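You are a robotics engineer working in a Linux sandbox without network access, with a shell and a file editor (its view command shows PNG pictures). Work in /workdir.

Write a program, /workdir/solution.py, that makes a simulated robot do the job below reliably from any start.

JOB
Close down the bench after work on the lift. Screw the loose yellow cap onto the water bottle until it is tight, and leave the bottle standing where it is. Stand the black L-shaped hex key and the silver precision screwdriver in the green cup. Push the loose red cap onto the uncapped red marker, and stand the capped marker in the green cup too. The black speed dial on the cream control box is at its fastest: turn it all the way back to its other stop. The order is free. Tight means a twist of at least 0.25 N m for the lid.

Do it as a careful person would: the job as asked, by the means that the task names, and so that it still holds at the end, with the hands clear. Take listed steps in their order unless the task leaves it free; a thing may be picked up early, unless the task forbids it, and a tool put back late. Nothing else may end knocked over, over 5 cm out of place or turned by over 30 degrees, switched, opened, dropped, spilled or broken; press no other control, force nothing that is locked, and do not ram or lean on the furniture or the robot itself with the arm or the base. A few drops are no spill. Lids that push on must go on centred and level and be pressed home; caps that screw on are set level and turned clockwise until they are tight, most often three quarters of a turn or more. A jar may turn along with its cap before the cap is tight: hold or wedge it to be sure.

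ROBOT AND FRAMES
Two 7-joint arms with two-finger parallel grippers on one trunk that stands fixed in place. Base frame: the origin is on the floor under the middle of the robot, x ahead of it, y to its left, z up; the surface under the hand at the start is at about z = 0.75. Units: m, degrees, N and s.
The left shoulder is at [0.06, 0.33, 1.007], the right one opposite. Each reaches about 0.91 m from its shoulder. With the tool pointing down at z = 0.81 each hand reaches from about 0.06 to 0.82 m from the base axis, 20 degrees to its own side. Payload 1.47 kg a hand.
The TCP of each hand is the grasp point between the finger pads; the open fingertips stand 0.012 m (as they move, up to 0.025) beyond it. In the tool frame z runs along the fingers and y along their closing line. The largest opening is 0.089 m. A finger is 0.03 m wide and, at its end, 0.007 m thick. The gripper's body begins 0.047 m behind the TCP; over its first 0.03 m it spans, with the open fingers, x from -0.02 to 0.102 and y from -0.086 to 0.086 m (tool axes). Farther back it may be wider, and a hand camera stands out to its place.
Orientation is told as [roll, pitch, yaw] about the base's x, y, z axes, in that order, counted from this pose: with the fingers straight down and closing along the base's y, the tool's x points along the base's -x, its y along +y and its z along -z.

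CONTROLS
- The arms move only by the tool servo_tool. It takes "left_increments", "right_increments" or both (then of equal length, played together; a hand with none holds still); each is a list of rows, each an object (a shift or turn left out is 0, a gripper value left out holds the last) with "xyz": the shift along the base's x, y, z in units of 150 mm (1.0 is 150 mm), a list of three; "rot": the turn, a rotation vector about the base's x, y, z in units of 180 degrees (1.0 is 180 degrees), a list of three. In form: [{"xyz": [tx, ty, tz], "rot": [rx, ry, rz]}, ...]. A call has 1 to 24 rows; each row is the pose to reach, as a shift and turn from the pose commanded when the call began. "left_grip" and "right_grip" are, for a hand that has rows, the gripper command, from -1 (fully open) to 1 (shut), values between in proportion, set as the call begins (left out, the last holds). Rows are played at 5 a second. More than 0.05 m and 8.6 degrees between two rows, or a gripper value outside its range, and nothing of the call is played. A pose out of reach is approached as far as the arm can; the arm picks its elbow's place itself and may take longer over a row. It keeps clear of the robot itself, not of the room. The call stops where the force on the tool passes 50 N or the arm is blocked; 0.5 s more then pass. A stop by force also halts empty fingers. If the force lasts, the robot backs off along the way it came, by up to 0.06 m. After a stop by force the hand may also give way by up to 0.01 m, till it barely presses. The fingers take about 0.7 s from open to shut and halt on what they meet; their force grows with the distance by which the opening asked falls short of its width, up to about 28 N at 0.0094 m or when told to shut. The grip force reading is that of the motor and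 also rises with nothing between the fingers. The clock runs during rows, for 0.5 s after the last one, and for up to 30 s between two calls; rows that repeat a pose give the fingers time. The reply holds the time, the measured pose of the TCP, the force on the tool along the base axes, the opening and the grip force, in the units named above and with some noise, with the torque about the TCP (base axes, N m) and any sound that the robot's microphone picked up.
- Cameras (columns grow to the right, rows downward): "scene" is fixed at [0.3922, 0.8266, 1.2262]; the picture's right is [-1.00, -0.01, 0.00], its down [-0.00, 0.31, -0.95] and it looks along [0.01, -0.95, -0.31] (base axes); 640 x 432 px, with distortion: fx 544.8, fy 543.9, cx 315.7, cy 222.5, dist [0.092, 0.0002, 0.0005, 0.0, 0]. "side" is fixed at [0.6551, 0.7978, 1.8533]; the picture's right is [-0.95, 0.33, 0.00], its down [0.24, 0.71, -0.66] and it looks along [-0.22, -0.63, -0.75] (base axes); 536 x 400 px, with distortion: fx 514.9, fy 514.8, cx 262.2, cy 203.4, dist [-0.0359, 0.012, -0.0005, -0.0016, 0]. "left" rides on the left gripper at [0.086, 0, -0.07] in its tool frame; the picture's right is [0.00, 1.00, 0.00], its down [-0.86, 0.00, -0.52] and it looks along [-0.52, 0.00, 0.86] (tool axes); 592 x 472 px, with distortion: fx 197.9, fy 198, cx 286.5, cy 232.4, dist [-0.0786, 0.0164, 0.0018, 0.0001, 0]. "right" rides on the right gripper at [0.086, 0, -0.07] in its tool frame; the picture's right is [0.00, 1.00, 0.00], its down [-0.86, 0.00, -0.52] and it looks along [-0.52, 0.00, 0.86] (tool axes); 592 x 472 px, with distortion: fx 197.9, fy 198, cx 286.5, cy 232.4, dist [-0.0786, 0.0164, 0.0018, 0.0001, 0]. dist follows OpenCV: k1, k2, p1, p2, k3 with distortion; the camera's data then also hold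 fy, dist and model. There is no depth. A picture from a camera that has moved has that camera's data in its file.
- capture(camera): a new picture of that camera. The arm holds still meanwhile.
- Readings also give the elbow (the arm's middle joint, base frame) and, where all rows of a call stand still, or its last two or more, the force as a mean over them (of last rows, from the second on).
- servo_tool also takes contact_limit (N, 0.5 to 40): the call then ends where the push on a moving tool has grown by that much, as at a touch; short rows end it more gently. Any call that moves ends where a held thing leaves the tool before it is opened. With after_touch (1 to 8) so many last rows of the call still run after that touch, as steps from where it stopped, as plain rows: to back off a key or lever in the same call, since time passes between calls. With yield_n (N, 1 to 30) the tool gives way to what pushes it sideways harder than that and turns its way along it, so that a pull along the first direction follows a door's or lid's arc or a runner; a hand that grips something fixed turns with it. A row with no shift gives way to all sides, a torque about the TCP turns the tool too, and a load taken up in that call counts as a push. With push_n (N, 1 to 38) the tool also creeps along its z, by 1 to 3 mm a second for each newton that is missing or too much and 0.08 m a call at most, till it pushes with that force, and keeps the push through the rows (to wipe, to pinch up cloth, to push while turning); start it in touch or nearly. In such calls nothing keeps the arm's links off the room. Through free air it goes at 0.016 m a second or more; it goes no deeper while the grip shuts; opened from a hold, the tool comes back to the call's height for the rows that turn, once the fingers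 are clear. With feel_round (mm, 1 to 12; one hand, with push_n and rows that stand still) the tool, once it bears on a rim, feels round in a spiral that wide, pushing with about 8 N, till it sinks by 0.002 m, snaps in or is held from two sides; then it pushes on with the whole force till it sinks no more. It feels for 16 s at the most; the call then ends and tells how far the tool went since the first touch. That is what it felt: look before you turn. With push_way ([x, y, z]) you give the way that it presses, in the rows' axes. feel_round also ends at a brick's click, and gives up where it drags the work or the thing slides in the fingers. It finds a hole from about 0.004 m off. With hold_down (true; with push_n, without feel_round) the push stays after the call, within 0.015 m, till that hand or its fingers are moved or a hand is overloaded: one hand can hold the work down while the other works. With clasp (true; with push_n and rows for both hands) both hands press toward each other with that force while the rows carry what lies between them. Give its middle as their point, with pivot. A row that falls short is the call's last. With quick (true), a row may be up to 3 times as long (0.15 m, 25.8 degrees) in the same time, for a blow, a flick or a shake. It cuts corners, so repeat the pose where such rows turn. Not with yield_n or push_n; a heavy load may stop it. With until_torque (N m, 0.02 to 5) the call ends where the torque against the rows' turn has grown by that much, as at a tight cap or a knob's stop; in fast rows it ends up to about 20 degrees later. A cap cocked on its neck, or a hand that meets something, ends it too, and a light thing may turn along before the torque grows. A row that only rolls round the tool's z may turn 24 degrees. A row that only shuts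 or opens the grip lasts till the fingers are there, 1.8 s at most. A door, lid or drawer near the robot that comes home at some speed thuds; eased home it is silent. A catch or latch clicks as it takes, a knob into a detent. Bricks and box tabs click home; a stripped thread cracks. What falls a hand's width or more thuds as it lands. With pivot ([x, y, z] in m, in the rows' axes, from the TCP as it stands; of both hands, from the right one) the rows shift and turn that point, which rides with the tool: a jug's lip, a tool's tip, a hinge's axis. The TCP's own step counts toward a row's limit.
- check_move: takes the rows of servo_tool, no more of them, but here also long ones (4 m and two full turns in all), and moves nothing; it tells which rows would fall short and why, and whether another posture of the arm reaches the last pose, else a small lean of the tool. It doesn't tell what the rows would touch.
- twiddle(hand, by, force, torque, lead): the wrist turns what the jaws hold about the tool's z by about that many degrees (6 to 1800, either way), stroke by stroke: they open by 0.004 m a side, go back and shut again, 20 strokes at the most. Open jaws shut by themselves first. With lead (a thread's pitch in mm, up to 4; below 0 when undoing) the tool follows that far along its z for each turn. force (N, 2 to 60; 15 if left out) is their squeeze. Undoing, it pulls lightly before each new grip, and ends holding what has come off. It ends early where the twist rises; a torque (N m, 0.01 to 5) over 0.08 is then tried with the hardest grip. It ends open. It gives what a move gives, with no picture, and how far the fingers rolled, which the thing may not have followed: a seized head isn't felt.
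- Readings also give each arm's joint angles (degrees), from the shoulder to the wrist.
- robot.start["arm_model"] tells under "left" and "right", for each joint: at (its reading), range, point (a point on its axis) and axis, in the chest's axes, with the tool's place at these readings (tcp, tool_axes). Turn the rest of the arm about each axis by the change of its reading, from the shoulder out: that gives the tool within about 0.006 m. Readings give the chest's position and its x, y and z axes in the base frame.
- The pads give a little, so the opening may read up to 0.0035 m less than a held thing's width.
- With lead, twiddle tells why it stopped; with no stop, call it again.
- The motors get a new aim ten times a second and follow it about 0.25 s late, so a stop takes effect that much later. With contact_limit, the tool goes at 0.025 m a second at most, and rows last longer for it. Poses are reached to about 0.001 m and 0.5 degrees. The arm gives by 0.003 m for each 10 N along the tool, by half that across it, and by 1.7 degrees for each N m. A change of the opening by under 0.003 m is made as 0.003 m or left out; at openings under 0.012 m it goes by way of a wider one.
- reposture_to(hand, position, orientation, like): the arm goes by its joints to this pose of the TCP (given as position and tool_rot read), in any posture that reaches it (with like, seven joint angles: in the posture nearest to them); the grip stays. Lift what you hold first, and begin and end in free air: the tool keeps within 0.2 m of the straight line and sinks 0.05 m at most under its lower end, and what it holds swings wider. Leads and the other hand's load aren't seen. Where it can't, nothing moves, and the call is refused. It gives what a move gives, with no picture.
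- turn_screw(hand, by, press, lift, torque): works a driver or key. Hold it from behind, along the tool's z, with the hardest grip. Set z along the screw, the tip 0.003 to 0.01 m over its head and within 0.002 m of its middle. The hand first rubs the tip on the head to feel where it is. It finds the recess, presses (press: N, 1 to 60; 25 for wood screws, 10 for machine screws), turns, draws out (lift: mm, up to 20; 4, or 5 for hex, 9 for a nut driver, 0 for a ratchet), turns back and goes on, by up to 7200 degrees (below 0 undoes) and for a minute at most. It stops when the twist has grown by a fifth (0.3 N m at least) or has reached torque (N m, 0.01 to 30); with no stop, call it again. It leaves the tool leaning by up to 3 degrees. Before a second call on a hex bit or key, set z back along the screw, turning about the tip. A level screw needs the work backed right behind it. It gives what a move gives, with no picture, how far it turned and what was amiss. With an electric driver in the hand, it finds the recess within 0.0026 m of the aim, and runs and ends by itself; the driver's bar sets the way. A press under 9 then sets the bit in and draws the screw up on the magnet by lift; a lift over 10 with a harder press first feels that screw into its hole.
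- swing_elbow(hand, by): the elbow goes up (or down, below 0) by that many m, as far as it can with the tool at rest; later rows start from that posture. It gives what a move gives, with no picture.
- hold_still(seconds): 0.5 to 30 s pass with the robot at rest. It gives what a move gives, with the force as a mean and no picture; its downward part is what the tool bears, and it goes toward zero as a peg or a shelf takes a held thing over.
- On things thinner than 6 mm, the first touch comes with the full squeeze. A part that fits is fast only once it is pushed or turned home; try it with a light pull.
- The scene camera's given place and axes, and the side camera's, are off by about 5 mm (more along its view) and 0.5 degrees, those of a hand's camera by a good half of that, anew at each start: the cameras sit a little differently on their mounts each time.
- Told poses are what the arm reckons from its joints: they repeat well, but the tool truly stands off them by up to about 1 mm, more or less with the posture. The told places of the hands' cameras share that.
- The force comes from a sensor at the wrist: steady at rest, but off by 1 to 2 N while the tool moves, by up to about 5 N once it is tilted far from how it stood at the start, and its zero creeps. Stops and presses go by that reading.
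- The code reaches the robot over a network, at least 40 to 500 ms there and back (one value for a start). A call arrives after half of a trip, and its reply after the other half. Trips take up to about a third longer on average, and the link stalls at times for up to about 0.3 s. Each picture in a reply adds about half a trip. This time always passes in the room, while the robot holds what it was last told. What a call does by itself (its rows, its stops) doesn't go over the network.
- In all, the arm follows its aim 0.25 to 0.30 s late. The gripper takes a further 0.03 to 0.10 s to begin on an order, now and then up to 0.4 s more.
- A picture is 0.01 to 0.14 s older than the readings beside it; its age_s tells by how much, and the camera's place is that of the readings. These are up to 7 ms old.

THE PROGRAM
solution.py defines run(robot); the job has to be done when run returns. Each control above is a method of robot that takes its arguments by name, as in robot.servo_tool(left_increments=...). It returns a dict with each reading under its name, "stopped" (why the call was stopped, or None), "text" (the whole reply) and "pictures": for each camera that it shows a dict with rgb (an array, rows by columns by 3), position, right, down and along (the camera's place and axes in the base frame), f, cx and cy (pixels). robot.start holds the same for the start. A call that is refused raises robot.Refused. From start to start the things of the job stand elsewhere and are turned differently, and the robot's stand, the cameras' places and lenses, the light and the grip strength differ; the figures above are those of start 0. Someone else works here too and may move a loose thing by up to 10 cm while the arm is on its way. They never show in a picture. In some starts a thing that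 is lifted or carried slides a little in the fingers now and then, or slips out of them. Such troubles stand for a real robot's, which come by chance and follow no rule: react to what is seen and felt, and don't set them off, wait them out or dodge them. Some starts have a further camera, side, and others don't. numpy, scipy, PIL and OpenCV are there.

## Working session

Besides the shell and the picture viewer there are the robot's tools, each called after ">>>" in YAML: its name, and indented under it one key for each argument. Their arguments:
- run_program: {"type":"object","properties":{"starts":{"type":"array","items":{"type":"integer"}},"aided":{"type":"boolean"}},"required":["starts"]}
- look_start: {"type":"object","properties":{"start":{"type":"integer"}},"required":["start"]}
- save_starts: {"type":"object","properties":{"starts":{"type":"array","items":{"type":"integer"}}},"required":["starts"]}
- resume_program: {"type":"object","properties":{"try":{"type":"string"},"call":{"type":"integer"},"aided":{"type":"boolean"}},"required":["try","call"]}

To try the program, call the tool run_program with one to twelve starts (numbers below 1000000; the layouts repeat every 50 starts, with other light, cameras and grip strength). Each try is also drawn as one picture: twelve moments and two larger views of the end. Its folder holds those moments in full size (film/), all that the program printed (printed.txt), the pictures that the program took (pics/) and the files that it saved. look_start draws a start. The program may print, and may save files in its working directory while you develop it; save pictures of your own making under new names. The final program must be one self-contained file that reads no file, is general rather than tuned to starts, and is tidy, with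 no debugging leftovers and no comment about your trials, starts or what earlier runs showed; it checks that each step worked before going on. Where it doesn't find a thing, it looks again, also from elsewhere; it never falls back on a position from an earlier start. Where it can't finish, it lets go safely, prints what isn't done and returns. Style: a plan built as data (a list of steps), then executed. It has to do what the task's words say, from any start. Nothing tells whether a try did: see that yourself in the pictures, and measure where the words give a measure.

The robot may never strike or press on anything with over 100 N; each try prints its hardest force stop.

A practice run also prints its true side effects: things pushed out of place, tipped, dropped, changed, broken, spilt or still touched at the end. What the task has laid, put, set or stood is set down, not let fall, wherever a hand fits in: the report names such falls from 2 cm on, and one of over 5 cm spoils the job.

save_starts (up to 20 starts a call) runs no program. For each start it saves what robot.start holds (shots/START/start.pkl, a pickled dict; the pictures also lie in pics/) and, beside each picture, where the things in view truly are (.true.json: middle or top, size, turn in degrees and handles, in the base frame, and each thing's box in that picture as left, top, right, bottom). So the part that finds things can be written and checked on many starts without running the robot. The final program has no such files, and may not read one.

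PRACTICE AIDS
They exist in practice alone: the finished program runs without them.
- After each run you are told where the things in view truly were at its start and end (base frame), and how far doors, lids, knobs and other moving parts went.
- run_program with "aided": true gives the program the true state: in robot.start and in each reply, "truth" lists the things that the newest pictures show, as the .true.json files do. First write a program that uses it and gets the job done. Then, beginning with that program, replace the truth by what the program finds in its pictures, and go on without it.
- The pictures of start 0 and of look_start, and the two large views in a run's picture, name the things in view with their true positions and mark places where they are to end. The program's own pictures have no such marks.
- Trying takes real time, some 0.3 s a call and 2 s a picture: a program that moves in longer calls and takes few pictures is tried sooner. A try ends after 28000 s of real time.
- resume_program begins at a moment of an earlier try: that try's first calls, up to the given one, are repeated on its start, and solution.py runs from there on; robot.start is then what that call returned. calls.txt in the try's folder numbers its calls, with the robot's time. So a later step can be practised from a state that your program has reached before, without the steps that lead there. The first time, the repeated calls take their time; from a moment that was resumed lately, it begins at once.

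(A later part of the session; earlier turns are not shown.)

```bash
cd /workdir && cat src/g_job.py
```

```text
# ---------------------------------------------------------------- the job

SNUG, TIGHT, TIGHTEN_TO = 0.2, 0.3, 0.4     # N m on the lid
LEAST_TURN = 100.0                          # a lid that binds within fewer degrees is cocked


def inside_cup(spheres):
    """By how much the spheres, in the cup's frame, keep inside its wall where they are below its rim."""
    height = spheres[..., 2] / CUP_HEIGHT
    room = CUP_FOOT - 0.001 + (CUP_RIM - CUP_FOOT) * height - np.linalg.norm(spheres[..., :2], axis=-1)
    return np.where(height < 1, room - spheres[..., 3], 1.0).min(-1)


def from_cup_wall(spheres):
    height = np.minimum(spheres[..., 2], CUP_HEIGHT)
    beside = CUP_FOOT + (CUP_RIM - CUP_FOOT) * height / CUP_HEIGHT - np.linalg.norm(spheres[..., :2], axis=-1)
    return (np.hypot(beside, spheres[..., 2] - height) - spheres[..., 3]).min(-1)


def standing_in_cup(shape, upward, feet, tops, spins):
    """Poses, in the cup's frame, of a thing that stands on its floor at feet and points to tops at its rim's height."""
    foot = shape.outline[:, 2].max() if upward < 0 else 0.0
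    T = frame(feet, upward * (tops + CUP_HEIGHT * Z - feet), X) @ turn(Z, spins) @ pose(-foot * Z)
    return shifted(T, Z * (CUP_FLOOR - apply(T, shape.outline[::3])[..., 2].min(-1, keepdims=True)))


class Job(Handler):
    """The steps of the job. Each can be begun again after a Trouble."""

    def __init__(self, robot):
        super().__init__(robot)
        self.holder, self.tried_holders, self.lid_turn, self.dial, self.snags = None, [], 0.0, -DIAL_SWING, []

    # ---- the bottle

    def over_neck(self, sides):
        """Upright tool poses with the fingers round the lid as it sits on the bottle."""
        height = LID_LOOSE + 0.0045 + fingertip(WIDTHS["lid"])
        return tool(self.things["bottle"][:3, 3] + height * Z, sides)

    def bottle_holds(self, hand, *leave_out):
        """Tool poses that hold the bottle from various sides with the neck in view, and their merits, best first."""
        sides, lean, height = self.random.uniform((0, 85, 0.118), (10, 91, 0.125), (36 * 12, 3)).T
        sides = sides + np.repeat(np.arange(0.0, 360.0, 10.0), 12)
        poses = tool(self.things["bottle"][:3, 3] + height[:, None] * Z, sides, lean) @ pose(-0.007 * Z)
        space, turner = self.space(hand, leave_out, FULL_OPEN, loaded=False), self.rig.arms[OTHER[hand]]
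        befores = poses @ pose(-0.075 * Z)
        merits = space.merits(poses) + 0.5 * space.merits(befores) + 0.2 * space.merits(shifted(befores, 0.1 * Z))
        best = 12 * np.arange(36) + merits.reshape(36, 12).argmax(1)
        poses, merits = poses[best], merits[best]
        turning = self.over_neck(np.arange(-180.0, 180.0, 30.0))
        postures, comfort = turner.solve(turning)
        turning_arm = np.concatenate([turner.link_spheres(postures)[comfort.argmax()],
                                      moved_spheres(turning, gripper_spheres(0.04)[:7]).reshape(-1, 4)])
        links = space.arm.link_spheres(space.arm.solve(poses)[0])
        room, from_base = least_gap(links, turning_arm), least_gap(links, np.r_[turner.shoulder, 0.0][None])
        merits += 15 * np.minimum(room, 0.1) + 10 * np.minimum(from_base, 0.3) + 3 * min(comfort.max(), 0.35)
        best = best_first(np.where((room > 0.02) & (comfort.max() > 0), merits, -np.inf), 8)
        return poses[best], merits[best]

    def hold_bottle(self, hand):
        for _ in range(4):
            last = self.locate("bottle")
            self.make_way(OTHER[hand], last[:3, 3])
            holds = self.bottle_holds(hand)[0]
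            befores = holds @ pose(-0.075 * Z)
            k = self.go(hand, shifted(befores, 0.1 * Z), FULL_OPEN, lambda k: np.array([befores[k], holds[k]]))
            if k is None:
                break
            for goal in (befores[k], holds[k]):
                views = [self.look(hand)]
                self.notice_changes(views, "bottle")
                T = self.refit_bottle(views)
                if T is None or apart("bottle", last, T) > 0.015:
                    break
                if self.line(hand, shifted(goal, (T - last)[:3, 3]), step=0.005, contact_limit=4.0):
                    self.line(hand, befores[k], step=0.02)
                    break
            else:
                self.holder = hand
                self.fingers(hand, 2 * BOTTLE_RADIUS + 0.006)
                self.fingers(hand, 0.0)
                if abs(self.rig.opening(hand) - 2 * BOTTLE_RADIUS) < 0.008:
                    return
                self.free_bottle()
        raise Trouble("found no way to hold the bottle")

    def refit_bottle(self, views):
        """Finds the bottle by its neck where that is near and plain to see, else, if it stands free, by all of it."""
        neck, cleared = SHAPES["neck"], self.without_others(views, "bottle")
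        T = refine(neck, self.things["bottle"], cleared, (0.003 * X, 0.003 * Y, 0.001 * Z))
        if match_of(neck, T, cleared) > neck.least_match:
            self.things["bottle"] = shifted(T, (TABLE - T[2, 3]) * Z)
        elif not self.holder:
            return self.refit("bottle", views)
        return self.things["bottle"]

    def free_bottle(self):
        if self.holder:
            hand, self.holder = self.holder, None
            self.fingers(hand, FULL_OPEN)
            self.line(hand, self.rig.pose(hand) @ pose(-0.075 * Z), step=0.02)

    def seats(self, grip, rise):
        """Tool poses that have the lid level over the neck, turned every way."""
        return (shifted(self.things["bottle"], (BOTTLE_HEIGHT + rise) * Z) @ turn(Z, np.arange(0.0, 360.0, 5.0))
                @ np.linalg.inv(grip))

    def without_ring(self, views):
        return [view.hiding(alike=pieces_of("neck", self.things["bottle"])[:1]) for view in views]

    def look_at_lid(self, hand, and_neck=False):
        views = [self.look(hand), self.look(self.holder)]
        if and_neck:
            self.refit_bottle(views)
        if patches_of(SHAPES["lid"], self.carried(hand), self.without_others(views[1:], "lid", "bottle"), 0.9):
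            self.refit_load(hand, self.without_ring(views), "bottle")
        return self.carried(hand)

    def sits_well(self, lid):
        offset = lid[:3, 3] - self.things["bottle"][:3, 3]
        return np.linalg.norm(offset[:2]) < 0.006 and offset[2] < LID_LOOSE + 0.0025 and lid[2, 2] > 0.993

    def sink_lid(self, hand, reach):
        """Aims the lid at the neck and lowers it, feeling round so many mm if it stands up; True if it sits well."""
        for looks in range(3):
            lid = self.look_at_lid(hand, and_neck=looks == 0)
            level = frame(self.things["bottle"][:3, 3] + (BOTTLE_HEIGHT + 0.003) * Z, Z, lid[:3, 0])
            self.line(hand, level @ np.linalg.inv(self.held[hand][1]), step=0.004, contact_limit=3.0)
            if apart("lid", lid, level) < 0.002:
                break
        self.shift(hand, -0.014 * Z, step=0.0012, contact_limit=3.0)
        if not self.sits_well(self.carried(hand)):
            self.press(hand, -Z, 8.0, feel_round=reach)
        return self.sits_well(self.look_at_lid(hand))

    def seat_lid(self, hand):
        """Sets the held lid level on the neck, turned so that the holder sees it past the fingers, and lets go."""
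        seats = self.seats(self.held[hand][1], 0.016)
        across = abs(seats[:, :3, 0] @ self.rig.pose(self.holder)[:3, 1])
        best = best_first(self.space(hand).merits(seats) - 4 * abs(across - 0.5), 24)[::3]
        there = self.go(hand, seats[best], onward=lambda k: shifted(seats[best[k]], -0.026 * Z)[None]) is not None
        for reach in (4.0, 5.0, 7.0) if there else ():
            if self.sink_lid(hand, reach):
                self.things["lid"] = self.carried(hand)
                return self.leave_lid(hand)
            self.shift(hand, 0.02 * Z, step=0.004)
        self.free_bottle()
        self.set_down(hand)
        raise Trouble("could not set the lid on the neck")

    def leave_lid(self, hand):
        self.release(hand)
        self.shift(hand, 0.025 * Z)

    def lid_on_neck(self):
        """The lid's pose if the hands see it on the neck, else None."""
        shape, seat = SHAPES["lid"], shifted(self.things["bottle"], LID_LOOSE * Z)
        self.things["lid"] = seat
        views = self.without_ring(self.without_others([self.look(hand) for hand in HANDS], "lid", "bottle"))
        sight = unit(self.rig.pose(self.holder)[:3, 2] * (1, 1, 0))
        self.things["lid"] = refine(shape, seat, views, (0.002 * X, 0.002 * Y, 0.002 * Z), [0.08 * sight])
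        if match_of(shape, self.things["lid"], views) < shape.least_match:
            del self.things["lid"]
            self.fallen.add("lid")
        return self.things.get("lid")

    def grip_lid(self, hand):
        """Shuts the upright fingers on the lid, with the wrist wound back; gives the twist that is read with none."""
        arm, starts = self.rig.arms[hand], self.over_neck(np.arange(-180.0, 180.0, 5.0))
        postures, comfort = arm.solve(starts)
        best = best_first(np.where(comfort > 0.1, -arm.roll * postures[:, 6], -np.inf), 30)[::3]
        k = self.go(hand, shifted(starts[best], 0.025 * Z), WIDTHS["lid"] + 0.012,
                    lambda k: starts[best[k]] @ turn(Z, np.arange(0.0, 130.0, 15.0)))
        if k is None or self.line(hand, starts[best[k]], step=0.005, contact_limit=4.0):
            raise Trouble("found no way to grip the lid on the bottle")
        at_rest = self.rig.moment(hand)[2]
        self.fingers(hand, 0.0)
        if abs(self.rig.opening(hand) - WIDTHS["lid"]) > 0.003:
            raise Trouble("the fingers missed the lid on the bottle")
        return at_rest

    def twist_lid(self, hand, angles, **options):
        T = self.rig.pose(hand)
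        stopped = self.play(hand, turned(T, T[:3, 3], Z, -np.asarray(angles)), **options)
        self.lid_turn -= np.degrees(difference(T, self.rig.pose(hand))[1][2])
        return stopped

    def turn_lid(self, hand, at_rest):
        """Turns the gripped lid clockwise as far as the wrist goes; True if it took the torque before that.

        A stop by torque lets the hand spring back, so the last degrees go in steps, each with the twist read.
        """
        def room():
            return 168 - self.rig.arms[hand].roll * np.degrees(self.rig.joints(hand)[6])

        for _ in range(3):
            if room() < 24:
                return False
            if self.twist_lid(hand, np.arange(8.0, min(161.0, room() - 4), 8.0), push_n=6.0, until_torque=SNUG):
                break
        twists = [0.0]
        while twists[-1] < TIGHTEN_TO and len(twists) < 20 and room() > 0:
            self.twist_lid(hand, [2.0] * 3)
            twists.append(self.rig.moment(hand)[2] - at_rest)
        return twists[-1] >= TIGHT

    def lift_lid(self, hand):
        """Turns a gripped lid that does not sit well back, and takes it off unless its thread holds it."""
        if 0 < self.lid_turn < LEAST_TURN:
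            self.twist_lid(hand, -np.arange(8.0, self.lid_turn + 16, 8.0))
        T = self.rig.pose(hand)
        if self.shift(hand, 0.012 * Z, step=0.001, contact_limit=3.0):
            self.line(hand, T, step=0.002)
            return self.leave_lid(hand)
        self.held[hand], self.lid_turn = ("lid", centred(np.linalg.inv(T) @ self.things.pop("lid"))), 0.0
        self.shift(hand, 0.015 * Z)

    def screw_lid(self, hand):
        """Seats the lid if need be and turns it, stroke by stroke, until it is tight."""
        for _ in range(6):
            if self.carrier("lid"):
                self.seat_lid(hand)
            if self.lid_on_neck() is None:
                raise Trouble("the lid is not on the neck")
            well = self.lid_turn > LEAST_TURN or self.sits_well(self.things["lid"])
            at_rest = self.grip_lid(hand)
            tight = well and self.turn_lid(hand, at_rest)
            if not well or (tight and self.lid_turn < LEAST_TURN) or (not tight and self.lid_turn > 800):
                self.lift_lid(hand)
                continue
            self.leave_lid(hand)
            if tight:
                return
        raise Trouble("the lid does not get tight")

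    def close_bottle(self):
        self.locate("bottle")
        merits = {hand: self.bottle_holds(hand, "lid", OTHER[hand])[1].max(initial=-np.inf) + 0.7 * SIDE[hand]
                  - 2.0 * (hand in self.held) - 1.5 * self.tried_holders.count(hand) for hand in HANDS}
        holder = max(HANDS, key=merits.get)
        hand = OTHER[holder]
        self.tried_holders.append(holder)
        if holder in self.held:
            self.set_down(holder)
        if "lid" in self.missing():
            self.survey()
        if "lid" in self.things and self.things["lid"][2, 3] < TABLE + 0.1:
            space = self.space(hand, ["lid", holder], WIDTHS["lid"])
            self.take("lid", [hand], lambda _, grip: 0.3 * space.merits(self.seats(grip, 0.0)).max())
        self.hold_bottle(holder)
        self.screw_lid(hand)
        self.join("bottle", "lid", "closed bottle")
        self.free_bottle()

    # ---- the dial

    def dial_strokes(self, hand, count=500):
        """Paths along which the fingers, astride the dial's bar, turn it past its slow stop; the best first."""
        box, random = self.things["box"], self.random
        lean, back = random.uniform(-15, 52, count), random.choice((0.0, 180.0), count, p=(0.8, 0.2))
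        first, last = random.uniform(-22, 22, (2, count)) * random.choice((0.0, 0.5, 1.0), count)
        part, rolls = np.linspace(0, 1, 22)[:, None], np.maximum(abs(first), abs(last))
        sides = bearing(box[:3, 0]) + self.dial + part * (DIAL_SWING + 13 - self.dial) + back
        paths = np.swapaxes(straddle(at(box, (0, 0, DIAL_TOP - 0.005)), sides, lean, first + part * (last - first),
                                     0.018, TABLE + DIAL_TOP - 0.0125), 0, 1)
        space = self.space(hand, [OTHER[hand]], 0.02)
        merits = -0.08 * rolls - 0.01 * abs(lean - 15) - back / 180
        for k, rise in ((0, 0.0), (7, 0.0), (14, 0.0), (-1, 0.0), (0, 0.04), (-1, 0.04)):
            usable = np.isfinite(merits)
            merits[usable] += space.merits(shifted(paths[usable, k], rise * Z), 0.003) / 6
        best = best_first(merits, 6)
        return paths[best], merits[best], rolls[best]

    def read_dial(self, hand):
        """Looks at the box from where the hand is; False if it is not where it was or the dial can't be read."""
        last, view = self.things["box"], self.look(hand)
        box = self.refit("box", [view])
        angle = None if box is None else dial_angle(box, view)
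        self.dial = self.dial if angle is None else angle
        return angle is not None and np.linalg.norm((box - last)[:3, 3]) < 0.012

    def turn_dial(self):
        for _ in range(4):
            last = self.locate("box")
            hand, (paths, _, rolls) = max(((hand, self.dial_strokes(hand)) for hand in HANDS),
                                          key=lambda choice: max(choice[1][1], default=-np.inf))
< truncated lines 290-356 >
...mouth a little before the tip."""
        for looks in range(6):
            marker, cap = self.look_at_cap(marker_hand, cap_hand, afresh=looks == 0)
            aimed = frame(at(marker, (0, 0, MARKER_LENGTH + 0.007)), marker[:3, 2], cap[:3, 0])
            self.line(cap_hand, aimed @ np.linalg.inv(cap) @ self.rig.pose(cap_hand), step=0.01)
            if looks and np.linalg.norm(np.cross((aimed - cap)[:3, 3], marker[:3, 2])) < 0.0007:
                break

    def cap_gap(self, marker_hand, cap_hand):
        """How far the cap has yet to go."""
        return (np.linalg.inv(self.carried(marker_hand)) @ self.carried(cap_hand))[2, 3] - BARREL_END

    def push_cap(self, marker_hand, cap_hand, feel):
        """Slides the cap over the neck, feeling for it if so told, and presses it; True if it has gone home."""
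        way = -self.carried(marker_hand)[:3, 2]
        self.rig.heard = ""
        self.shift(cap_hand, (self.cap_gap(marker_hand, cap_hand) + 0.003) * way, step=0.002, contact_limit=4.0)
        if feel and self.cap_gap(marker_hand, cap_hand) > 0.013:
            self.press(cap_hand, way, 8.0, feel_round=3.0)
        if self.cap_gap(marker_hand, cap_hand) > 0.013:
            return False
        for force in (22.0, 32.0):
            if "snap" not in self.rig.heard:
                self.press(cap_hand, way, force, rows=10)
        self.look_at_cap(marker_hand, cap_hand, afresh=True)
        return self.cap_gap(marker_hand, cap_hand) < (0.007 if "snap" in self.rig.heard else 0.0)

    def cap_marker(self):
        places = {name: self.poses()[name] if self.carrier(name) else self.locate(name) for name in ("marker", "cap")}
        cap_hand = self.carrier("cap") or OTHER.get(self.carrier("marker")) or (
            "left" if places["cap"][1, 3] > places["marker"][1, 3] else "right")
        marker_hand = OTHER[cap_hand]
        for name, hand in (("marker", marker_hand), ("cap", cap_hand)):
            if not self.carrier(name):
                self.take(name, [hand])
        markers, caps, axes = self.meetings(marker_hand, cap_hand)
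        if len(markers):
            self.make_way(cap_hand, markers[0, :3, 3])
        k = self.go(marker_hand, markers)
        if k is None or self.go(cap_hand, shifted(caps[[k]], 0.06 * axes[k]), onward=lambda _: caps[[k]]) is None:
            raise Trouble("found no way to bring cap and marker together")
        for tries in range(4):
            self.aim_cap(marker_hand, cap_hand)
            if self.push_cap(marker_hand, cap_hand, feel=tries > 0):
                return self.keep_capped_marker(marker_hand, cap_hand)
            back = 0.042 - self.cap_gap(marker_hand, cap_hand)
            self.shift(cap_hand, back * self.carried(marker_hand)[:3, 2], step=0.01)
        raise Trouble("the cap does not go home")

    def keep_capped_marker(self, marker_hand, cap_hand):
        """Lets go with the hand that has the worse way to the cup."""
        grips = {marker_hand: self.held[marker_hand][1], cap_hand: self.held[cap_hand][1] @ pose(-BARREL_END * Z)}
        merits = {hand: self.cup_merit("capped marker", hand, grips[hand]) for hand in HANDS if "cup" in self.things}
        keeper = max(HANDS, key=lambda hand: max(merits.get(hand, 0.0), -10.0) + (hand == cap_hand))
        self.join("marker", "cap", "capped marker")
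        self.held = {keeper: ("capped marker", grips[keeper])}
        self.release(OTHER[keeper], 0.02)
        self.line(OTHER[keeper], self.rig.pose(OTHER[keeper]) @ pose(-0.06 * Z), step=0.02)

    # ---- the cup

    def cup_spots(self, name, grip, short):
        """Poses, in the cup's frame, in which the thing leans toward the wall and the hand keeps clear of it."""
        shape, hand, count = SHAPES[name], gripper_spheres(WIDTHS[name] + 0.01), 4000
        upward = 1.0 if np.linalg.inv(grip)[2, 3] > shape.middle[2] else -1.0
        fall, foot, spin, *sides = self.random.uniform((0.004, 0, 0, 0, 0), (0.025, 1, 360, 360, 360), (count, 5)).T
        feet = heading(sides[0]) * 0.02 * np.sqrt(foot)[:, None]
        tops = heading(sides[1]) * (CUP_RIM - WIDTHS[name] / 2 - fall)[:, None]
        spots = shifted(standing_in_cup(shape, upward, feet, tops, spin), short * Z)
        tilt = np.degrees(np.arccos(abs(spots[:, 2, 2])))
        room = inside_cup(moved_spheres(spots, shape.spheres[::2]))
        fits = np.flatnonzero((tilt > 4) & (tilt < 22) & (room > 0.003))
        tools = spots[fits] @ np.linalg.inv(grip)
        gaps, liking = from_cup_wall(moved_spheres(tools, hand)), -0.03 * tilt[fits] - 50 * fall[fits]
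        merits = liking + 150 * np.minimum(gaps, 0.012) + 60 * np.minimum(room[fits], 0.007) - tools[:, 2, 2]
        best = best_first(np.where(gaps > 0.004, merits + self.random.random(len(gaps)), -np.inf), 40)
        spots = turn(Z, self.random.uniform(0, 15, (len(best), 1)) + np.arange(0, 360, 15)) @ spots[fits[best], None]
        spots, merits = spots.reshape(-1, 4, 4), np.repeat(liking[best], 24) - 150 * short
        spheres = moved_spheres(spots, shape.spheres[::2])
        for inside in self.snags + [moved_spheres(T, SHAPES[other].spheres[::2]) for other, T in self.in_cup.items()]:
            inside = inside[inside[:, 2] > 0.012]
            gaps = np.min([least_gap(spheres + (0, 0, rise, 0), inside) for rise in np.arange(0, 0.16, 0.02)], 0)
            merits += 150 * np.minimum(gaps, 0.008) - 2 * (gaps < 0.001)
        return spots, merits

    def cup_goals(self, name, hand, grip):
        """Tool poses that stand the thing in the cup, or as nearly as the hand fits in, and the merit of each."""
        cup, space = self.locate("cup"), self.space(hand, [name, "marker", "cap", OTHER[hand]], WIDTHS[name] + 0.01, False)
        for short in (0.0, 0.01, 0.035)[:2 + any(WIDTHS[other] > WIDTHS[name] for other in self.in_cup)]:
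            spots, merits = self.cup_spots(name, grip, short)
            goals = cup @ spots @ np.linalg.inv(grip)
            merits += space.merits(goals)
            usable = np.isfinite(merits)
            merits[usable] += 0.3 * space.merits(shifted(goals[usable], self.cup_lift() * Z))
            if np.isfinite(merits).any():
                break
        return goals, merits

    def cup_merit(self, name, hand, grip):
        return self.cup_goals(name, hand, grip)[1].max(initial=-np.inf)

    def cup_lift(self):
        """From how far above its place a thing is lowered."""
        tops = [apply(T, SHAPES[name].outline)[:, 2].max() for name, T in self.in_cup.items()]
        return 0.018 + max([CUP_HEIGHT] + tops)

    def aim_over_cup(self, hand, second_look):
        """Brings the load over the cup and looks at both; gives the tool pose that stands it, or None."""
        name, lift = self.held[hand][0], self.cup_lift() * Z
        for _ in range(4):
            goals, merits = self.cup_goals(name, hand, self.held[hand][1])
            goals = goals[best_first(merits, 18)[::3]]
            hovers = shifted(goals, lift)
            self.make_way(OTHER[hand], self.things["cup"][:3, 3])
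            k = self.go(hand, hovers, onward=lambda k: between(hovers[k], goals[k]))
            if k is None:
                return None
            spot = np.linalg.inv(self.things["cup"]) @ goals[k] @ self.held[hand][1]
            views = [self.look(hand)]
            self.notice_changes(views, "cup")
            if (second_look or self.refit_load(hand, views, "cup") < 0.5) and OTHER[hand] not in self.held:
                view = self.watch(OTHER[hand], at(self.carried(hand), SHAPES[name].middle), (25, 60), (0.14, 0.28),
                                  lambda sights: 2.5 * abs(sights @ goals[k, :3, 1]))
                views += [view] if view else []
                self.refit_load(hand, views, "cup")
            if self.refit("cup", views) is not None:
                goal = self.things["cup"] @ spot @ np.linalg.inv(self.held[hand][1])
                room = self.space(hand, opening=WIDTHS[name] + 0.01, loaded=False).hand_gaps(goal)
                if room > 0.002 and np.linalg.norm((goal - goals[k])[:3, 3]) < 0.02:
                    self.line(hand, shifted(goal, lift), step=0.02)
                    return goal
        raise Trouble("could not take aim at the cup")

    def stand_in_cup(self, name):
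        if name in self.missing():
            self.survey()
            if name in self.missing() and name in self.look_into_cup("left", name):
                return
        for tries in range(4):
            hand = self.carrier(name) or self.take(name, HANDS, lambda hand, grip: self.cup_merit(name, hand, grip))
            goal = self.aim_over_cup(hand, second_look=tries > 0)
            if goal is None:
                self.set_down(hand)
                continue
            hover, cup = self.rig.pose(hand), self.things["cup"]
            if not self.line(hand, shifted(goal, 0.015 * Z), step=0.005, contact_limit=3.0):
                self.line(hand, shifted(goal, -0.004 * Z), step=0.0015, contact_limit=2.0)
            spot = np.linalg.inv(cup) @ self.carried(hand)
            foot = min(moved_spheres(spot, SHAPES[name].spheres), key=lambda sphere: sphere[2])
            arrived = foot[2] - foot[3] < CUP_FLOOR + 0.016 or self.rig.pose(hand)[2, 3] < goal[2, 3] + 0.002
            if arrived and match_of(SHAPES["cup"], cup, self.without_others([self.look(hand)], "cup")) > 0.4:
                self.in_cup[name], self.snags = spot, []
                self.release(hand, 0.01)
                self.line(hand, hover, step=0.02)
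                return self.check_in_cup(name, hand)
            self.snags += [] if arrived else [foot[None]]
            self.line(hand, hover, step=0.02)
        raise Trouble(f"the {name} does not go down into the cup")

    def find_in_cup(self, name, view, evidence, upward):
        """The pose, in the cup's frame, upright or against the wall, that explains the most evidence; how surely."""
        shape, cup, last = SHAPES[name], self.things["cup"], self.in_cup.get(name)
        limits = np.array([CUP_FOOT, CUP_FOOT, CUP_RIM, CUP_RIM, 180.0])
        tried = self.random.uniform(-limits, limits, (30000, 5))
        tried[::20, 2:4] = tried[::20, :2]
        for spread in (0.2, 0.12, 0.07, 0.04, 0.02):
            feet, tops = (np.pad(tried[:, k:k + 2], ((0, 0), (0, 1))) for k in (0, 2))
            poses = standing_in_cup(shape, upward, feet, tops, tried[:, 4])
            spheres = moved_spheres(poses, shape.spheres[::2])
            leans = inside_cup(np.where(spheres[..., 2:3] > 0.05, spheres, 1.0)) < 0.005
            upright = (abs(poses[:, 2, 2]) > 0.998) & shape.round
            fits = np.flatnonzero((leans | upright) & (inside_cup(spheres) > -0.003))[:3000]
            gains, sizes = explained(shape, cup @ poses[fits], view, evidence[[int(name != "key"), 2]])
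            moved = 0.0 if last is None else np.linalg.norm(
                spheres[fits] - moved_spheres(last, shape.spheres[::2]), axis=-1).mean(-1)
            best = np.argsort(2000 * np.minimum(moved, 0.015) - gains)[:12]
            kept = tried[fits[best]]
            tried = np.concatenate([kept, self.random.normal(np.repeat(kept, 40, 0), spread * limits)])
        return gains[best[0]] / (sizes[best[0]] + 100), poses[fits[best[0]]]

    def look_into_cup(self, hand, *sought):
        """Finds how the things in the cup stand now, the thick ones first; gives the names of those that it sees."""
        mouth = at(self.locate("cup"), (0, 0, CUP_HEIGHT))
        self.make_way(OTHER[hand], mouth)
        view = self.watch(hand, mouth, (10, 35), (0.09, 0.16), lambda sights: -12 * sights[:, 2]) or self.look(hand)
        names, seen = sorted({*self.in_cup, *sought}, key=WIDTHS.get, reverse=True), []
        if self.refit("cup", [view]) is None:
            return seen
        evidence = cup_evidence(self.without_others([view], "cup", *names)[0], self.things["cup"])
        for name in names:
            upwards = [np.sign(self.in_cup[name][2, 2])] if name in self.in_cup else [1.0, -1.0]
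            sureness, T = max((self.find_in_cup(name, view, evidence, upward) for upward in upwards),
                              key=lambda fit: fit[0])
            if sureness > 0.25:
                self.in_cup[name] = T
                seen.append(name)
                evidence *= 1 - cv2.dilate(view.cover(pieces_of(name, self.things["cup"] @ T)), np.ones((7, 7)))
        return seen

    def check_in_cup(self, name, hand):
        """Makes sure of a thing that was let go in the cup: it is seen in there, or else nowhere round the cup."""
        if name not in self.look_into_cup(hand):
            spot = self.in_cup.pop(name)
            self.survey()
            if name in self.things or "cup" not in self.things:
                raise Trouble(f"the {name} is not in the cup")
            self.in_cup[name] = spot

    # ---- between the steps

    def recover(self):
        """Opens the fingers that carry nothing and lets go of the bottle."""
        for hand in HANDS:
            if hand not in self.held and hand != self.holder and self.rig.opening(hand) < 0.04:
                self.release(hand)
        if self.holder and not self.carrier("lid"):
            self.lid_on_neck()
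        self.free_bottle()

    def let_go(self):
        for hand in list(self.held):
            self.set_down(hand)

    def withdraw(self):
        for hand in HANDS:
            self.park(hand)


@dataclass
class Step:
    title: str
    action: str
    arguments: tuple = ()
    after: str = ""


PLAN = [
    Step("screw the lid onto the bottle", "close_bottle"),
    Step("turn the speed dial to slow", "turn_dial"),
    Step("stand the hex key in the cup", "stand_in_cup", ("key",)),
    Step("stand the screwdriver in the cup", "stand_in_cup", ("screwdriver",)),
    Step("push the cap onto the marker", "cap_marker"),
    Step("stand the marker in the cup", "stand_in_cup", ("capped marker",), after="push the cap onto the marker"),
]


def attempt(title, action, *arguments):
    try:
        action(*arguments)
        return True
    except Trouble as trouble:
        print(f"{title}: {trouble}")
    except (ArithmeticError, LookupError, TypeError, ValueError, cv2.error) as error:
        print(f"{title}: could not be worked out ({error!r})")
    return False


def run(robot):
    job, done = Job(robot), set()
    attempt("look over the bench", job.survey)
    for step in PLAN * 2:
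        if step.title in done or (step.after and step.after not in done):
            continue
        for _ in range(4):
            if attempt(step.title, getattr(job, step.action), *step.arguments):
                done.add(step.title)
                break
            attempt("get free", job.recover)
        else:
            attempt("let go", job.let_go)
    attempt("withdraw", job.withdraw)
    for step in PLAN:
        print(("done: " if step.title in done else "NOT done: ") + step.title)
```

```bash
cd /workdir && cat dev/fake.py && (timeout 560 python dev/fake.py "[0,1,2,3,4,5,6,7,8,9,10,11]" > dev/f1.txt 2>&1 & timeout 560 python dev/fake.py "[12,13,14,15,16,17,18,19,20,21,22,23]" > dev/f2.txt 2>&1; wait); cut -c1-200 dev/f1.txt dev/f2.txt | tail -70
```

```text
"""Kinematic stand-in for the robot, with true poses in place of pictures: tests the planning only."""
import sys,pickle,json,glob,time,traceback
exec(''.join(open(f).read() for f in sorted(glob.glob('src/[a-z]_*.py'))))
S0=pickle.load(open('shots/0/start.pkl','rb'))
def truth_of(i):
    th={}
    for f in glob.glob(f'shots/{i}/pics/*.true.json'):
        for t in json.load(open(f))['things']: th[t['name']]=t
    return th
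def lay(n,c,y,rest=0):
    c=np.array([c[0],c[1],0.]); R=SHAPES[n].rests[rest]
    if n=='key':
        T=shifted(turn(Z,y+180)@R,c+0.045*heading(y)-0.0155*heading(y+90))
        return T if rest or T[:3,0]@heading(y+90)>0 else lay(n,c,y,1)
    if n=='marker': return shifted(turn(Z,y+90)@R,c-0.059*heading(y+90))
    if n=='screwdriver': return shifted(turn(Z,y)@R,c-0.0865*heading(y))
    if n=='box': return shifted(turn(Z,6.)@R,c+(0,0.0027,0))
    return shifted(R,c)
def layout(i):
    rng=np.random.default_rng(i)
    if i<30:
        th=truth_of(i); off=np.array(th['marker cap']['centre'][:2])-(0.37,0.261)
    else: off=np.array([rng.choice([-.05,0,.05]),rng.choice([0,-.05,-.1])])
    W={n:lay(n,np.array(p)+off,-90) for n,p in dict(marker=(.449,.1),cap=(.37,.261),lid=(.65,-.1),box=(.742,.097)).items()}
    clutter=np.concatenate([block('',(x+off[0]-.024,x+off[0]+.024),(y+off[1]-.024,y+off[1]+.024),(TABLE+.015,TABLE+h)).spheres[:,:3] for x,y,h in((.65,.3,.075),(.73,.315,.09),(.81,.3,.11))])
    if i<30:
        for n,t in dict(cup='plastic cup',bottle='water bottle',key='hex key',screwdriver='precision screwdriver').items(): W[n]=lay(n,th[t]['centre'],th[t]['yaw'])
    else:
        for n,(x0,x1,y0,y1),g in(('bottle',(.36,.58,-.22,.24),.03),('cup',(.4,.6,-.1,.35),.026),('key',(.34,.58,.02,.52),.025),('screwdriver',(.35,.6,-.38,-.08),.025)):
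            while True:
                T=lay(n,rng.uniform((x0,y0),(x1,y1))+off,rng.uniform(-180,180))
                pts=np.concatenate([apply(V,SHAPES[m].spheres[:,:3]) for m,V in W.items()]+[clutter])[:,:2]
                if cKDTree(pts).query(apply(T,SHAPES[n].spheres[:,:3])[:,:2])[0].min()>g+0.008: break
            W[n]=T
    return W,clutter
class Fake:
    class Refused(Exception): pass
    def __init__(self):
        self.start=dict(S0); self.arms={h:Arm(S0,h) for h in HANDS}; self.q={h:np.radians(S0[h+'_joint angles']) for h in HANDS}
        self.op={h:FULL_OPEN for h in HANDS}; self.n=self.rows=0; self.width=0; self.twist=0; self.start.update(self.read()); self.worst=0
    def T(self,h): return self.arms[h].forward(self.q[h][None])[0][0]
    def read(self,stopped=None):
        r={'stopped':stopped}
        for h in HANDS:
            r[h+'_position'],r[h+'_tool_rot']=pose_to_reading(self.T(h)); r[h+'_opening']=self.op[h]; r[h+'_joint angles']=np.degrees(self.q[h]); r[h+'_moment']=[0,0,0.44*(self.twist>265)*(self.op[h]<0.04)]
        return r
    def capture(self,camera): return {'pictures':S0['pictures']}
    def check_move(self,**k): return {}
    def hold_still(self,seconds): return self.read()
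    def reposture_to(self,hand,position,orientation,like): self.q[hand]=np.radians(like); self.jumps=getattr(self,'jumps',0)+1; return self.read()
    def servo_tool(self,**k):
        self.n+=1; h='left' if 'left_increments' in k else 'right'; T0=last=self.T(h); arm=self.arms[h]
        if h+'_grip' in k: self.op[h]=(1-k[h+'_grip'])/2*FULL_OPEN or self.width
        for row in k[h+'_increments']:
            T=pose(T0[:3,3]+0.15*np.array(row['xyz']),Rotation.from_rotvec(np.pi*np.array(row['rot'])).as_matrix()@T0[:3,:3]); self.rows+=1
            a,b=difference(last,T); assert np.linalg.norm(a)<0.05 and np.degrees(np.linalg.norm(b))<8.6,('row too long',a,b); last=T
            q,e=arm.approach(self.q[h][None],T[None],4); self.q[h]=np.clip(q[0],arm.low,arm.high)
            err=np.linalg.norm(difference(self.T(h),T)[0])+.3*np.linalg.norm(difference(self.T(h),T)[1])
            if err>0.003 and not self.worst: self.worst=1; print('   SHORT',h,np.degrees(q[0]).round(),[f.name for f in traceback.extract_stack()[3:-2]])
            if 'push_n' in k and 'until_torque' in k:
                self.twist+=8
                if self.twist>265: return self.read('torque')
        return self.read()
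def stub(robot,W,clutter,log):
    def survey(s):
        if s.top is None:
            s.first_views=None; s.lookout_stances(LOOKOUTS[0]); s.lookout_stances(LOOKOUTS[1]); s.top=np.array([(W['cap'][0,3]-.07,-1),(1.2,-1),(1.2,1),(W['cap'][0,3]-.07,1)]); s.things=dict(W); s.clutter=clutter
    Bench.survey=survey; Bench.stance=lambda s,h,p:None; Bench.look=lambda s,h:1; Bench.refit=lambda s,n,v,*a:s.things[n]; Bench.notice_changes=lambda *a:0
    Bench.refit_load=lambda *a:1.0; Job.refit_bottle=lambda s,v:s.things['bottle']; Bench.without_others=lambda s,v,*a:v
    Job.without_ring=lambda s,v:v; globals()["patches_of"]=lambda *a:[1]; Job.lid_on_neck=lambda s:s.things.get('lid'); Job.sits_well=lambda s,T:True
    def rd(s,h): s.nd=getattr(s,'nd',0)+1; s.dial=s.dial if s.nd<2 else 35; return True
    Job.read_dial=rd; robot.start['heard']='snap'; Job.push_cap=lambda s,m,c,feel:s.shift(c,-0.036*s.carried(m)[:3,2]) or True
    Job.look_at_cap=lambda s,m,c,afresh:(s.carried(m),s.carried(c)); Job.find_in_cup=lambda s,n,*a:(1.0,s.in_cup[n])
    class V:
        def cover(s,*a): return np.zeros((9,9),np.uint8)
    Bench.look=lambda s,h:V(); globals()['cup_evidence']=lambda *a:np.zeros((3,9,9))
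    g=globals(); g['match_of']=lambda *a:1.0; g['refine']=lambda sh,T,*a,**k:T
    def wrap(cls,name,before=None,after=None):
        f=ORIG.setdefault(name,getattr(cls,name))
        def w(s,*a,**k):
            if before: before(s,*a)
            r=f(s,*a,**k)
            if after: after(s,r,*a)
            return r
        setattr(cls,name,w)
    def setw(w): robot.width=w
    wrap(Handler,'close_in',lambda s,h,n,g:setw(WIDTHS[n]),lambda s,r,h,n,g:log.append('%s:%s%d/%.0f'%(n[:4],h[0],np.degrees(np.arccos(min(1,-s.rig.pose(h)[2,2]))),1e3*s.space(h,[n]).hand_gaps(s.rig.pose(h)))))
    wrap(Job,'hold_bottle',lambda *a:setw(0.062),lambda s,r,h:log.append('hold:%s%d'%(h[0],bearing(s.rig.pose(h)[:3,2]))))
    wrap(Job,'grip_lid',lambda *a:setw(0.032),lambda *a:log.append('+')); wrap(Handler,'set_down',lambda s,h,*a:log.append('RELAY'))
    wrap(Job,'dial_strokes',None,lambda s,r,h:len(r[0]) and log.append('dial:%s%d,%d'%(h[0],np.degrees(np.arccos(-r[0][0,0,2,2])),r[2][0])))
    wrap(Job,'aim_over_cup',None,lambda s,r,h,*a:r is not None and log.append('cup:%s%d/%.0f'%(h[0],np.degrees(np.arccos(-r[2,2])),1e3*s.space(h,loaded=False,opening=s.rig.opening(h)+.01).hand_gaps(r))))
    wrap(Handler,'slide',None,lambda s,r,h:log.append('SLID' if r else 'NOSLIDE')); wrap(Bench,'watch',None,lambda s,r,*a:r is None and log.append('NOWATCH'))
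ORIG={}
if __name__=='__main__':
    import io,contextlib
    for i in eval(sys.argv[1]):
        W,clutter=layout(i); robot=Fake(); log=[]; stub(robot,W,clutter,log); t0=time.time(); out=io.StringIO()
        with contextlib.redirect_stdout(out): run(robot)
        print(i,'%.0fs %dc %dr %dj'%(time.time()-t0,robot.n,robot.rows,getattr(robot,'jumps',0)),' '.join(log))
        for l in dict.fromkeys(out.getvalue().splitlines()):
            if not l.startswith('done'): print('    ',l)
        sys.stdout.flush()
0 54s 122c 1221r 1j lid:r0/40 hold:l-112 + dial:l20,0 dial:r30,15 key:r40/14 cup:r41/8 scre:l36/16 cup:l48/7 mark:r9/28 cap:l0/40 cup:l7/14
1 41s 138c 1264r 2j lid:r0/40 hold:l-127 + dial:l31,21 dial:r39,0 key:l0/35 SLID key:r44/32 cup:r26/10 scre:l23/38 cup:l50/5 mark:r8/38 cap:l0/40 cup:l7/13
2 41s 118c 1142r 2j lid:r0/40 hold:l-140 + dial:l20,0 dial:r35,10 key:l47/31 cup:l30/8 scre:l38/35 cup:l45/14 mark:r12/38 cap:l0/40 cup:l5/13
3 51s 123c 1178r 2j lid:r0/40 hold:l-91 + dial:l21,6 dial:r34,0 key:l44/32 cup:l41/8 scre:l39/35 cup:l43/12 mark:r10/27 cap:l0/14 cup:l8/13
4 43s 120c 1144r 1j lid:r0/40 hold:l-101 + dial:l25,16 dial:r41,10 key:l44/24 cup:l30/10 scre:r40/35 cup:r44/12 mark:r10/15 cap:l0/40 cup:l6/11
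5 43s 121c 1142r 2j lid:r0/40 hold:l-82 + dial:l21,6 dial:r29,5 key:r44/14 cup:r31/10 scre:r42/34 cup:r42/6 mark:r10/23 cap:l0/40 cup:l7/13
6 33s 134c 1238r 1j lid:r0/33 hold:l-101 + dial:l23,8 dial:r27,0 key:l0/35 SLID key:l44/32 cup:l29/10 scre:r38/35 cup:r45/10 mark:r7/31 cap:l0/40 cup:l5/14
7 28s 119c 1168r 1j lid:r0/40 hold:l-127 + dial:l17,0 dial:r30,0 key:l39/15 cup:l36/8 scre:l23/20 cup:l61/8 mark:r10/38 cap:l11/33 cup:l6/17
8 38s 119c 1105r 4j lid:r0/40 hold:l-108 + dial:l17,0 dial:r17,0 key:l48/31 cup:l25/10 scre:r38/35 cup:r46/11 mark:r3/32 cap:l1/40 cup:l7/13
9 50s 137c 1284r 1j lid:r0/33 hold:l-97 + dial:l17,0 dial:r17,0 key:l5/19 SLID key:l47/31 cup:l33/9 scre:r49/16 cup:r32/9 mark:r4/37 cap:l2/28 cup:l2/14
10 29s 117c 1160r 1j lid:r0/40 hold:l-112 + dial:l20,0 key:l47/31 cup:l31/8 scre:l27/38 cup:l53/4 mark:r11/23 cap:l0/35 cup:l5/14
11 29s 132c 1209r 2j lid:r0/40 hold:l-107 + dial:l23,8 dial:r27,0 key:r19/37 SLID key:l47/31 cup:l32/8 scre:r40/35 cup:r42/11 mark:r7/14 cap:l13/10 cup:l9/15
12 35s 119c 1183r 2j lid:r0/40 hold:l-127 + dial:l21,6 dial:r34,0 key:l47/31 cup:l36/9 scre:l24/27 cup:l57/5 mark:r10/27 cap:l0/21 cup:l5/14
13 39s 135c 1233r 2j lid:r0/40 hold:l-133 + dial:l23,8 dial:r27,0 key:l0/35 SLID key:l47/31 cup:l29/9 scre:r17/15 cup:r67/5 mark:r11/24 cap:l0/29 cup:l5/14
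14 41s 120c 1187r 1j lid:r0/40 hold:l-141 + dial:l17,0 dial:r30,0 key:r39/14 cup:r36/9 scre:l32/11 cup:l50/10 mark:r44/10 cap:l12/40 cup:l8/15
15 27s 115c 1086r 0j lid:r0/40 hold:l-142 + dial:l17,0 dial:r17,0 key:r45/32 cup:r29/8 scre:r24/16 cup:r47/6 mark:r6/27 cap:l2/40 cup:l2/15
16 31s 122c 1203r 0j lid:r0/40 hold:l-112 + dial:l25,16 dial:r37,16 key:r38/13 cup:r39/8 scre:l34/36 cup:l51/10 mark:r10/38 cap:l0/37 cup:l7/14
17 43s 116c 1107r 0j lid:r0/40 hold:l8 + dial:l25,16 key:r36/14 cup:r40/8 scre:r37/36 cup:r42/7 mark:r10/37 cap:l0/40 cup:l6/14
18 32s 120c 1254r 0j lid:r0/30 hold:l-98 + dial:l23,8 dial:r27,0 key:l43/33 cup:l42/8 scre:r28/37 cup:r46/7 mark:r8/38 cap:l0/15 cup:l7/14
19 30s 119c 1104r 2j lid:r0/40 hold:l-92 + dial:l25,16 dial:r41,10 key:l39/14 cup:l36/9 scre:r40/35 cup:r40/9 mark:r10/38 cap:l0/40 cup:l4/15
20 26s 121c 1189r 2j lid:r0/40 hold:l-157 + dial:l21,6 dial:r34,0 key:l47/31 cup:l36/9 scre:r40/34 cup:r41/12 mark:r9/38 cap:l0/40 cup:l5/14
21 40s 136c 1330r 1j lid:r0/40 hold:l-117 + dial:l21,6 dial:r34,0 key:l45/32 cup:l40/8 scre:r37/26 cup:r42/7 mark:r8/14 RELAY mark:r10/38 cap:l0/40 cup:l5/15
22 42s 117c 1154r 1j lid:l16/40 hold:r112 + dial:l21,6 dial:r34,0 key:r44/29 cup:r33/8 scre:r44/33 cup:r39/10 mark:r8/23 cap:l0/40 cup:l7/13
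23 42s 135c 1269r 1j lid:r0/40 hold:l-112 + dial:l25,16 dial:r35,14 key:r34/14 SLID key:r48/30 cup:r30/10 scre:r29/37 cup:r54/4 mark:r10/38 cap:l0/17 cup:l7/14
```

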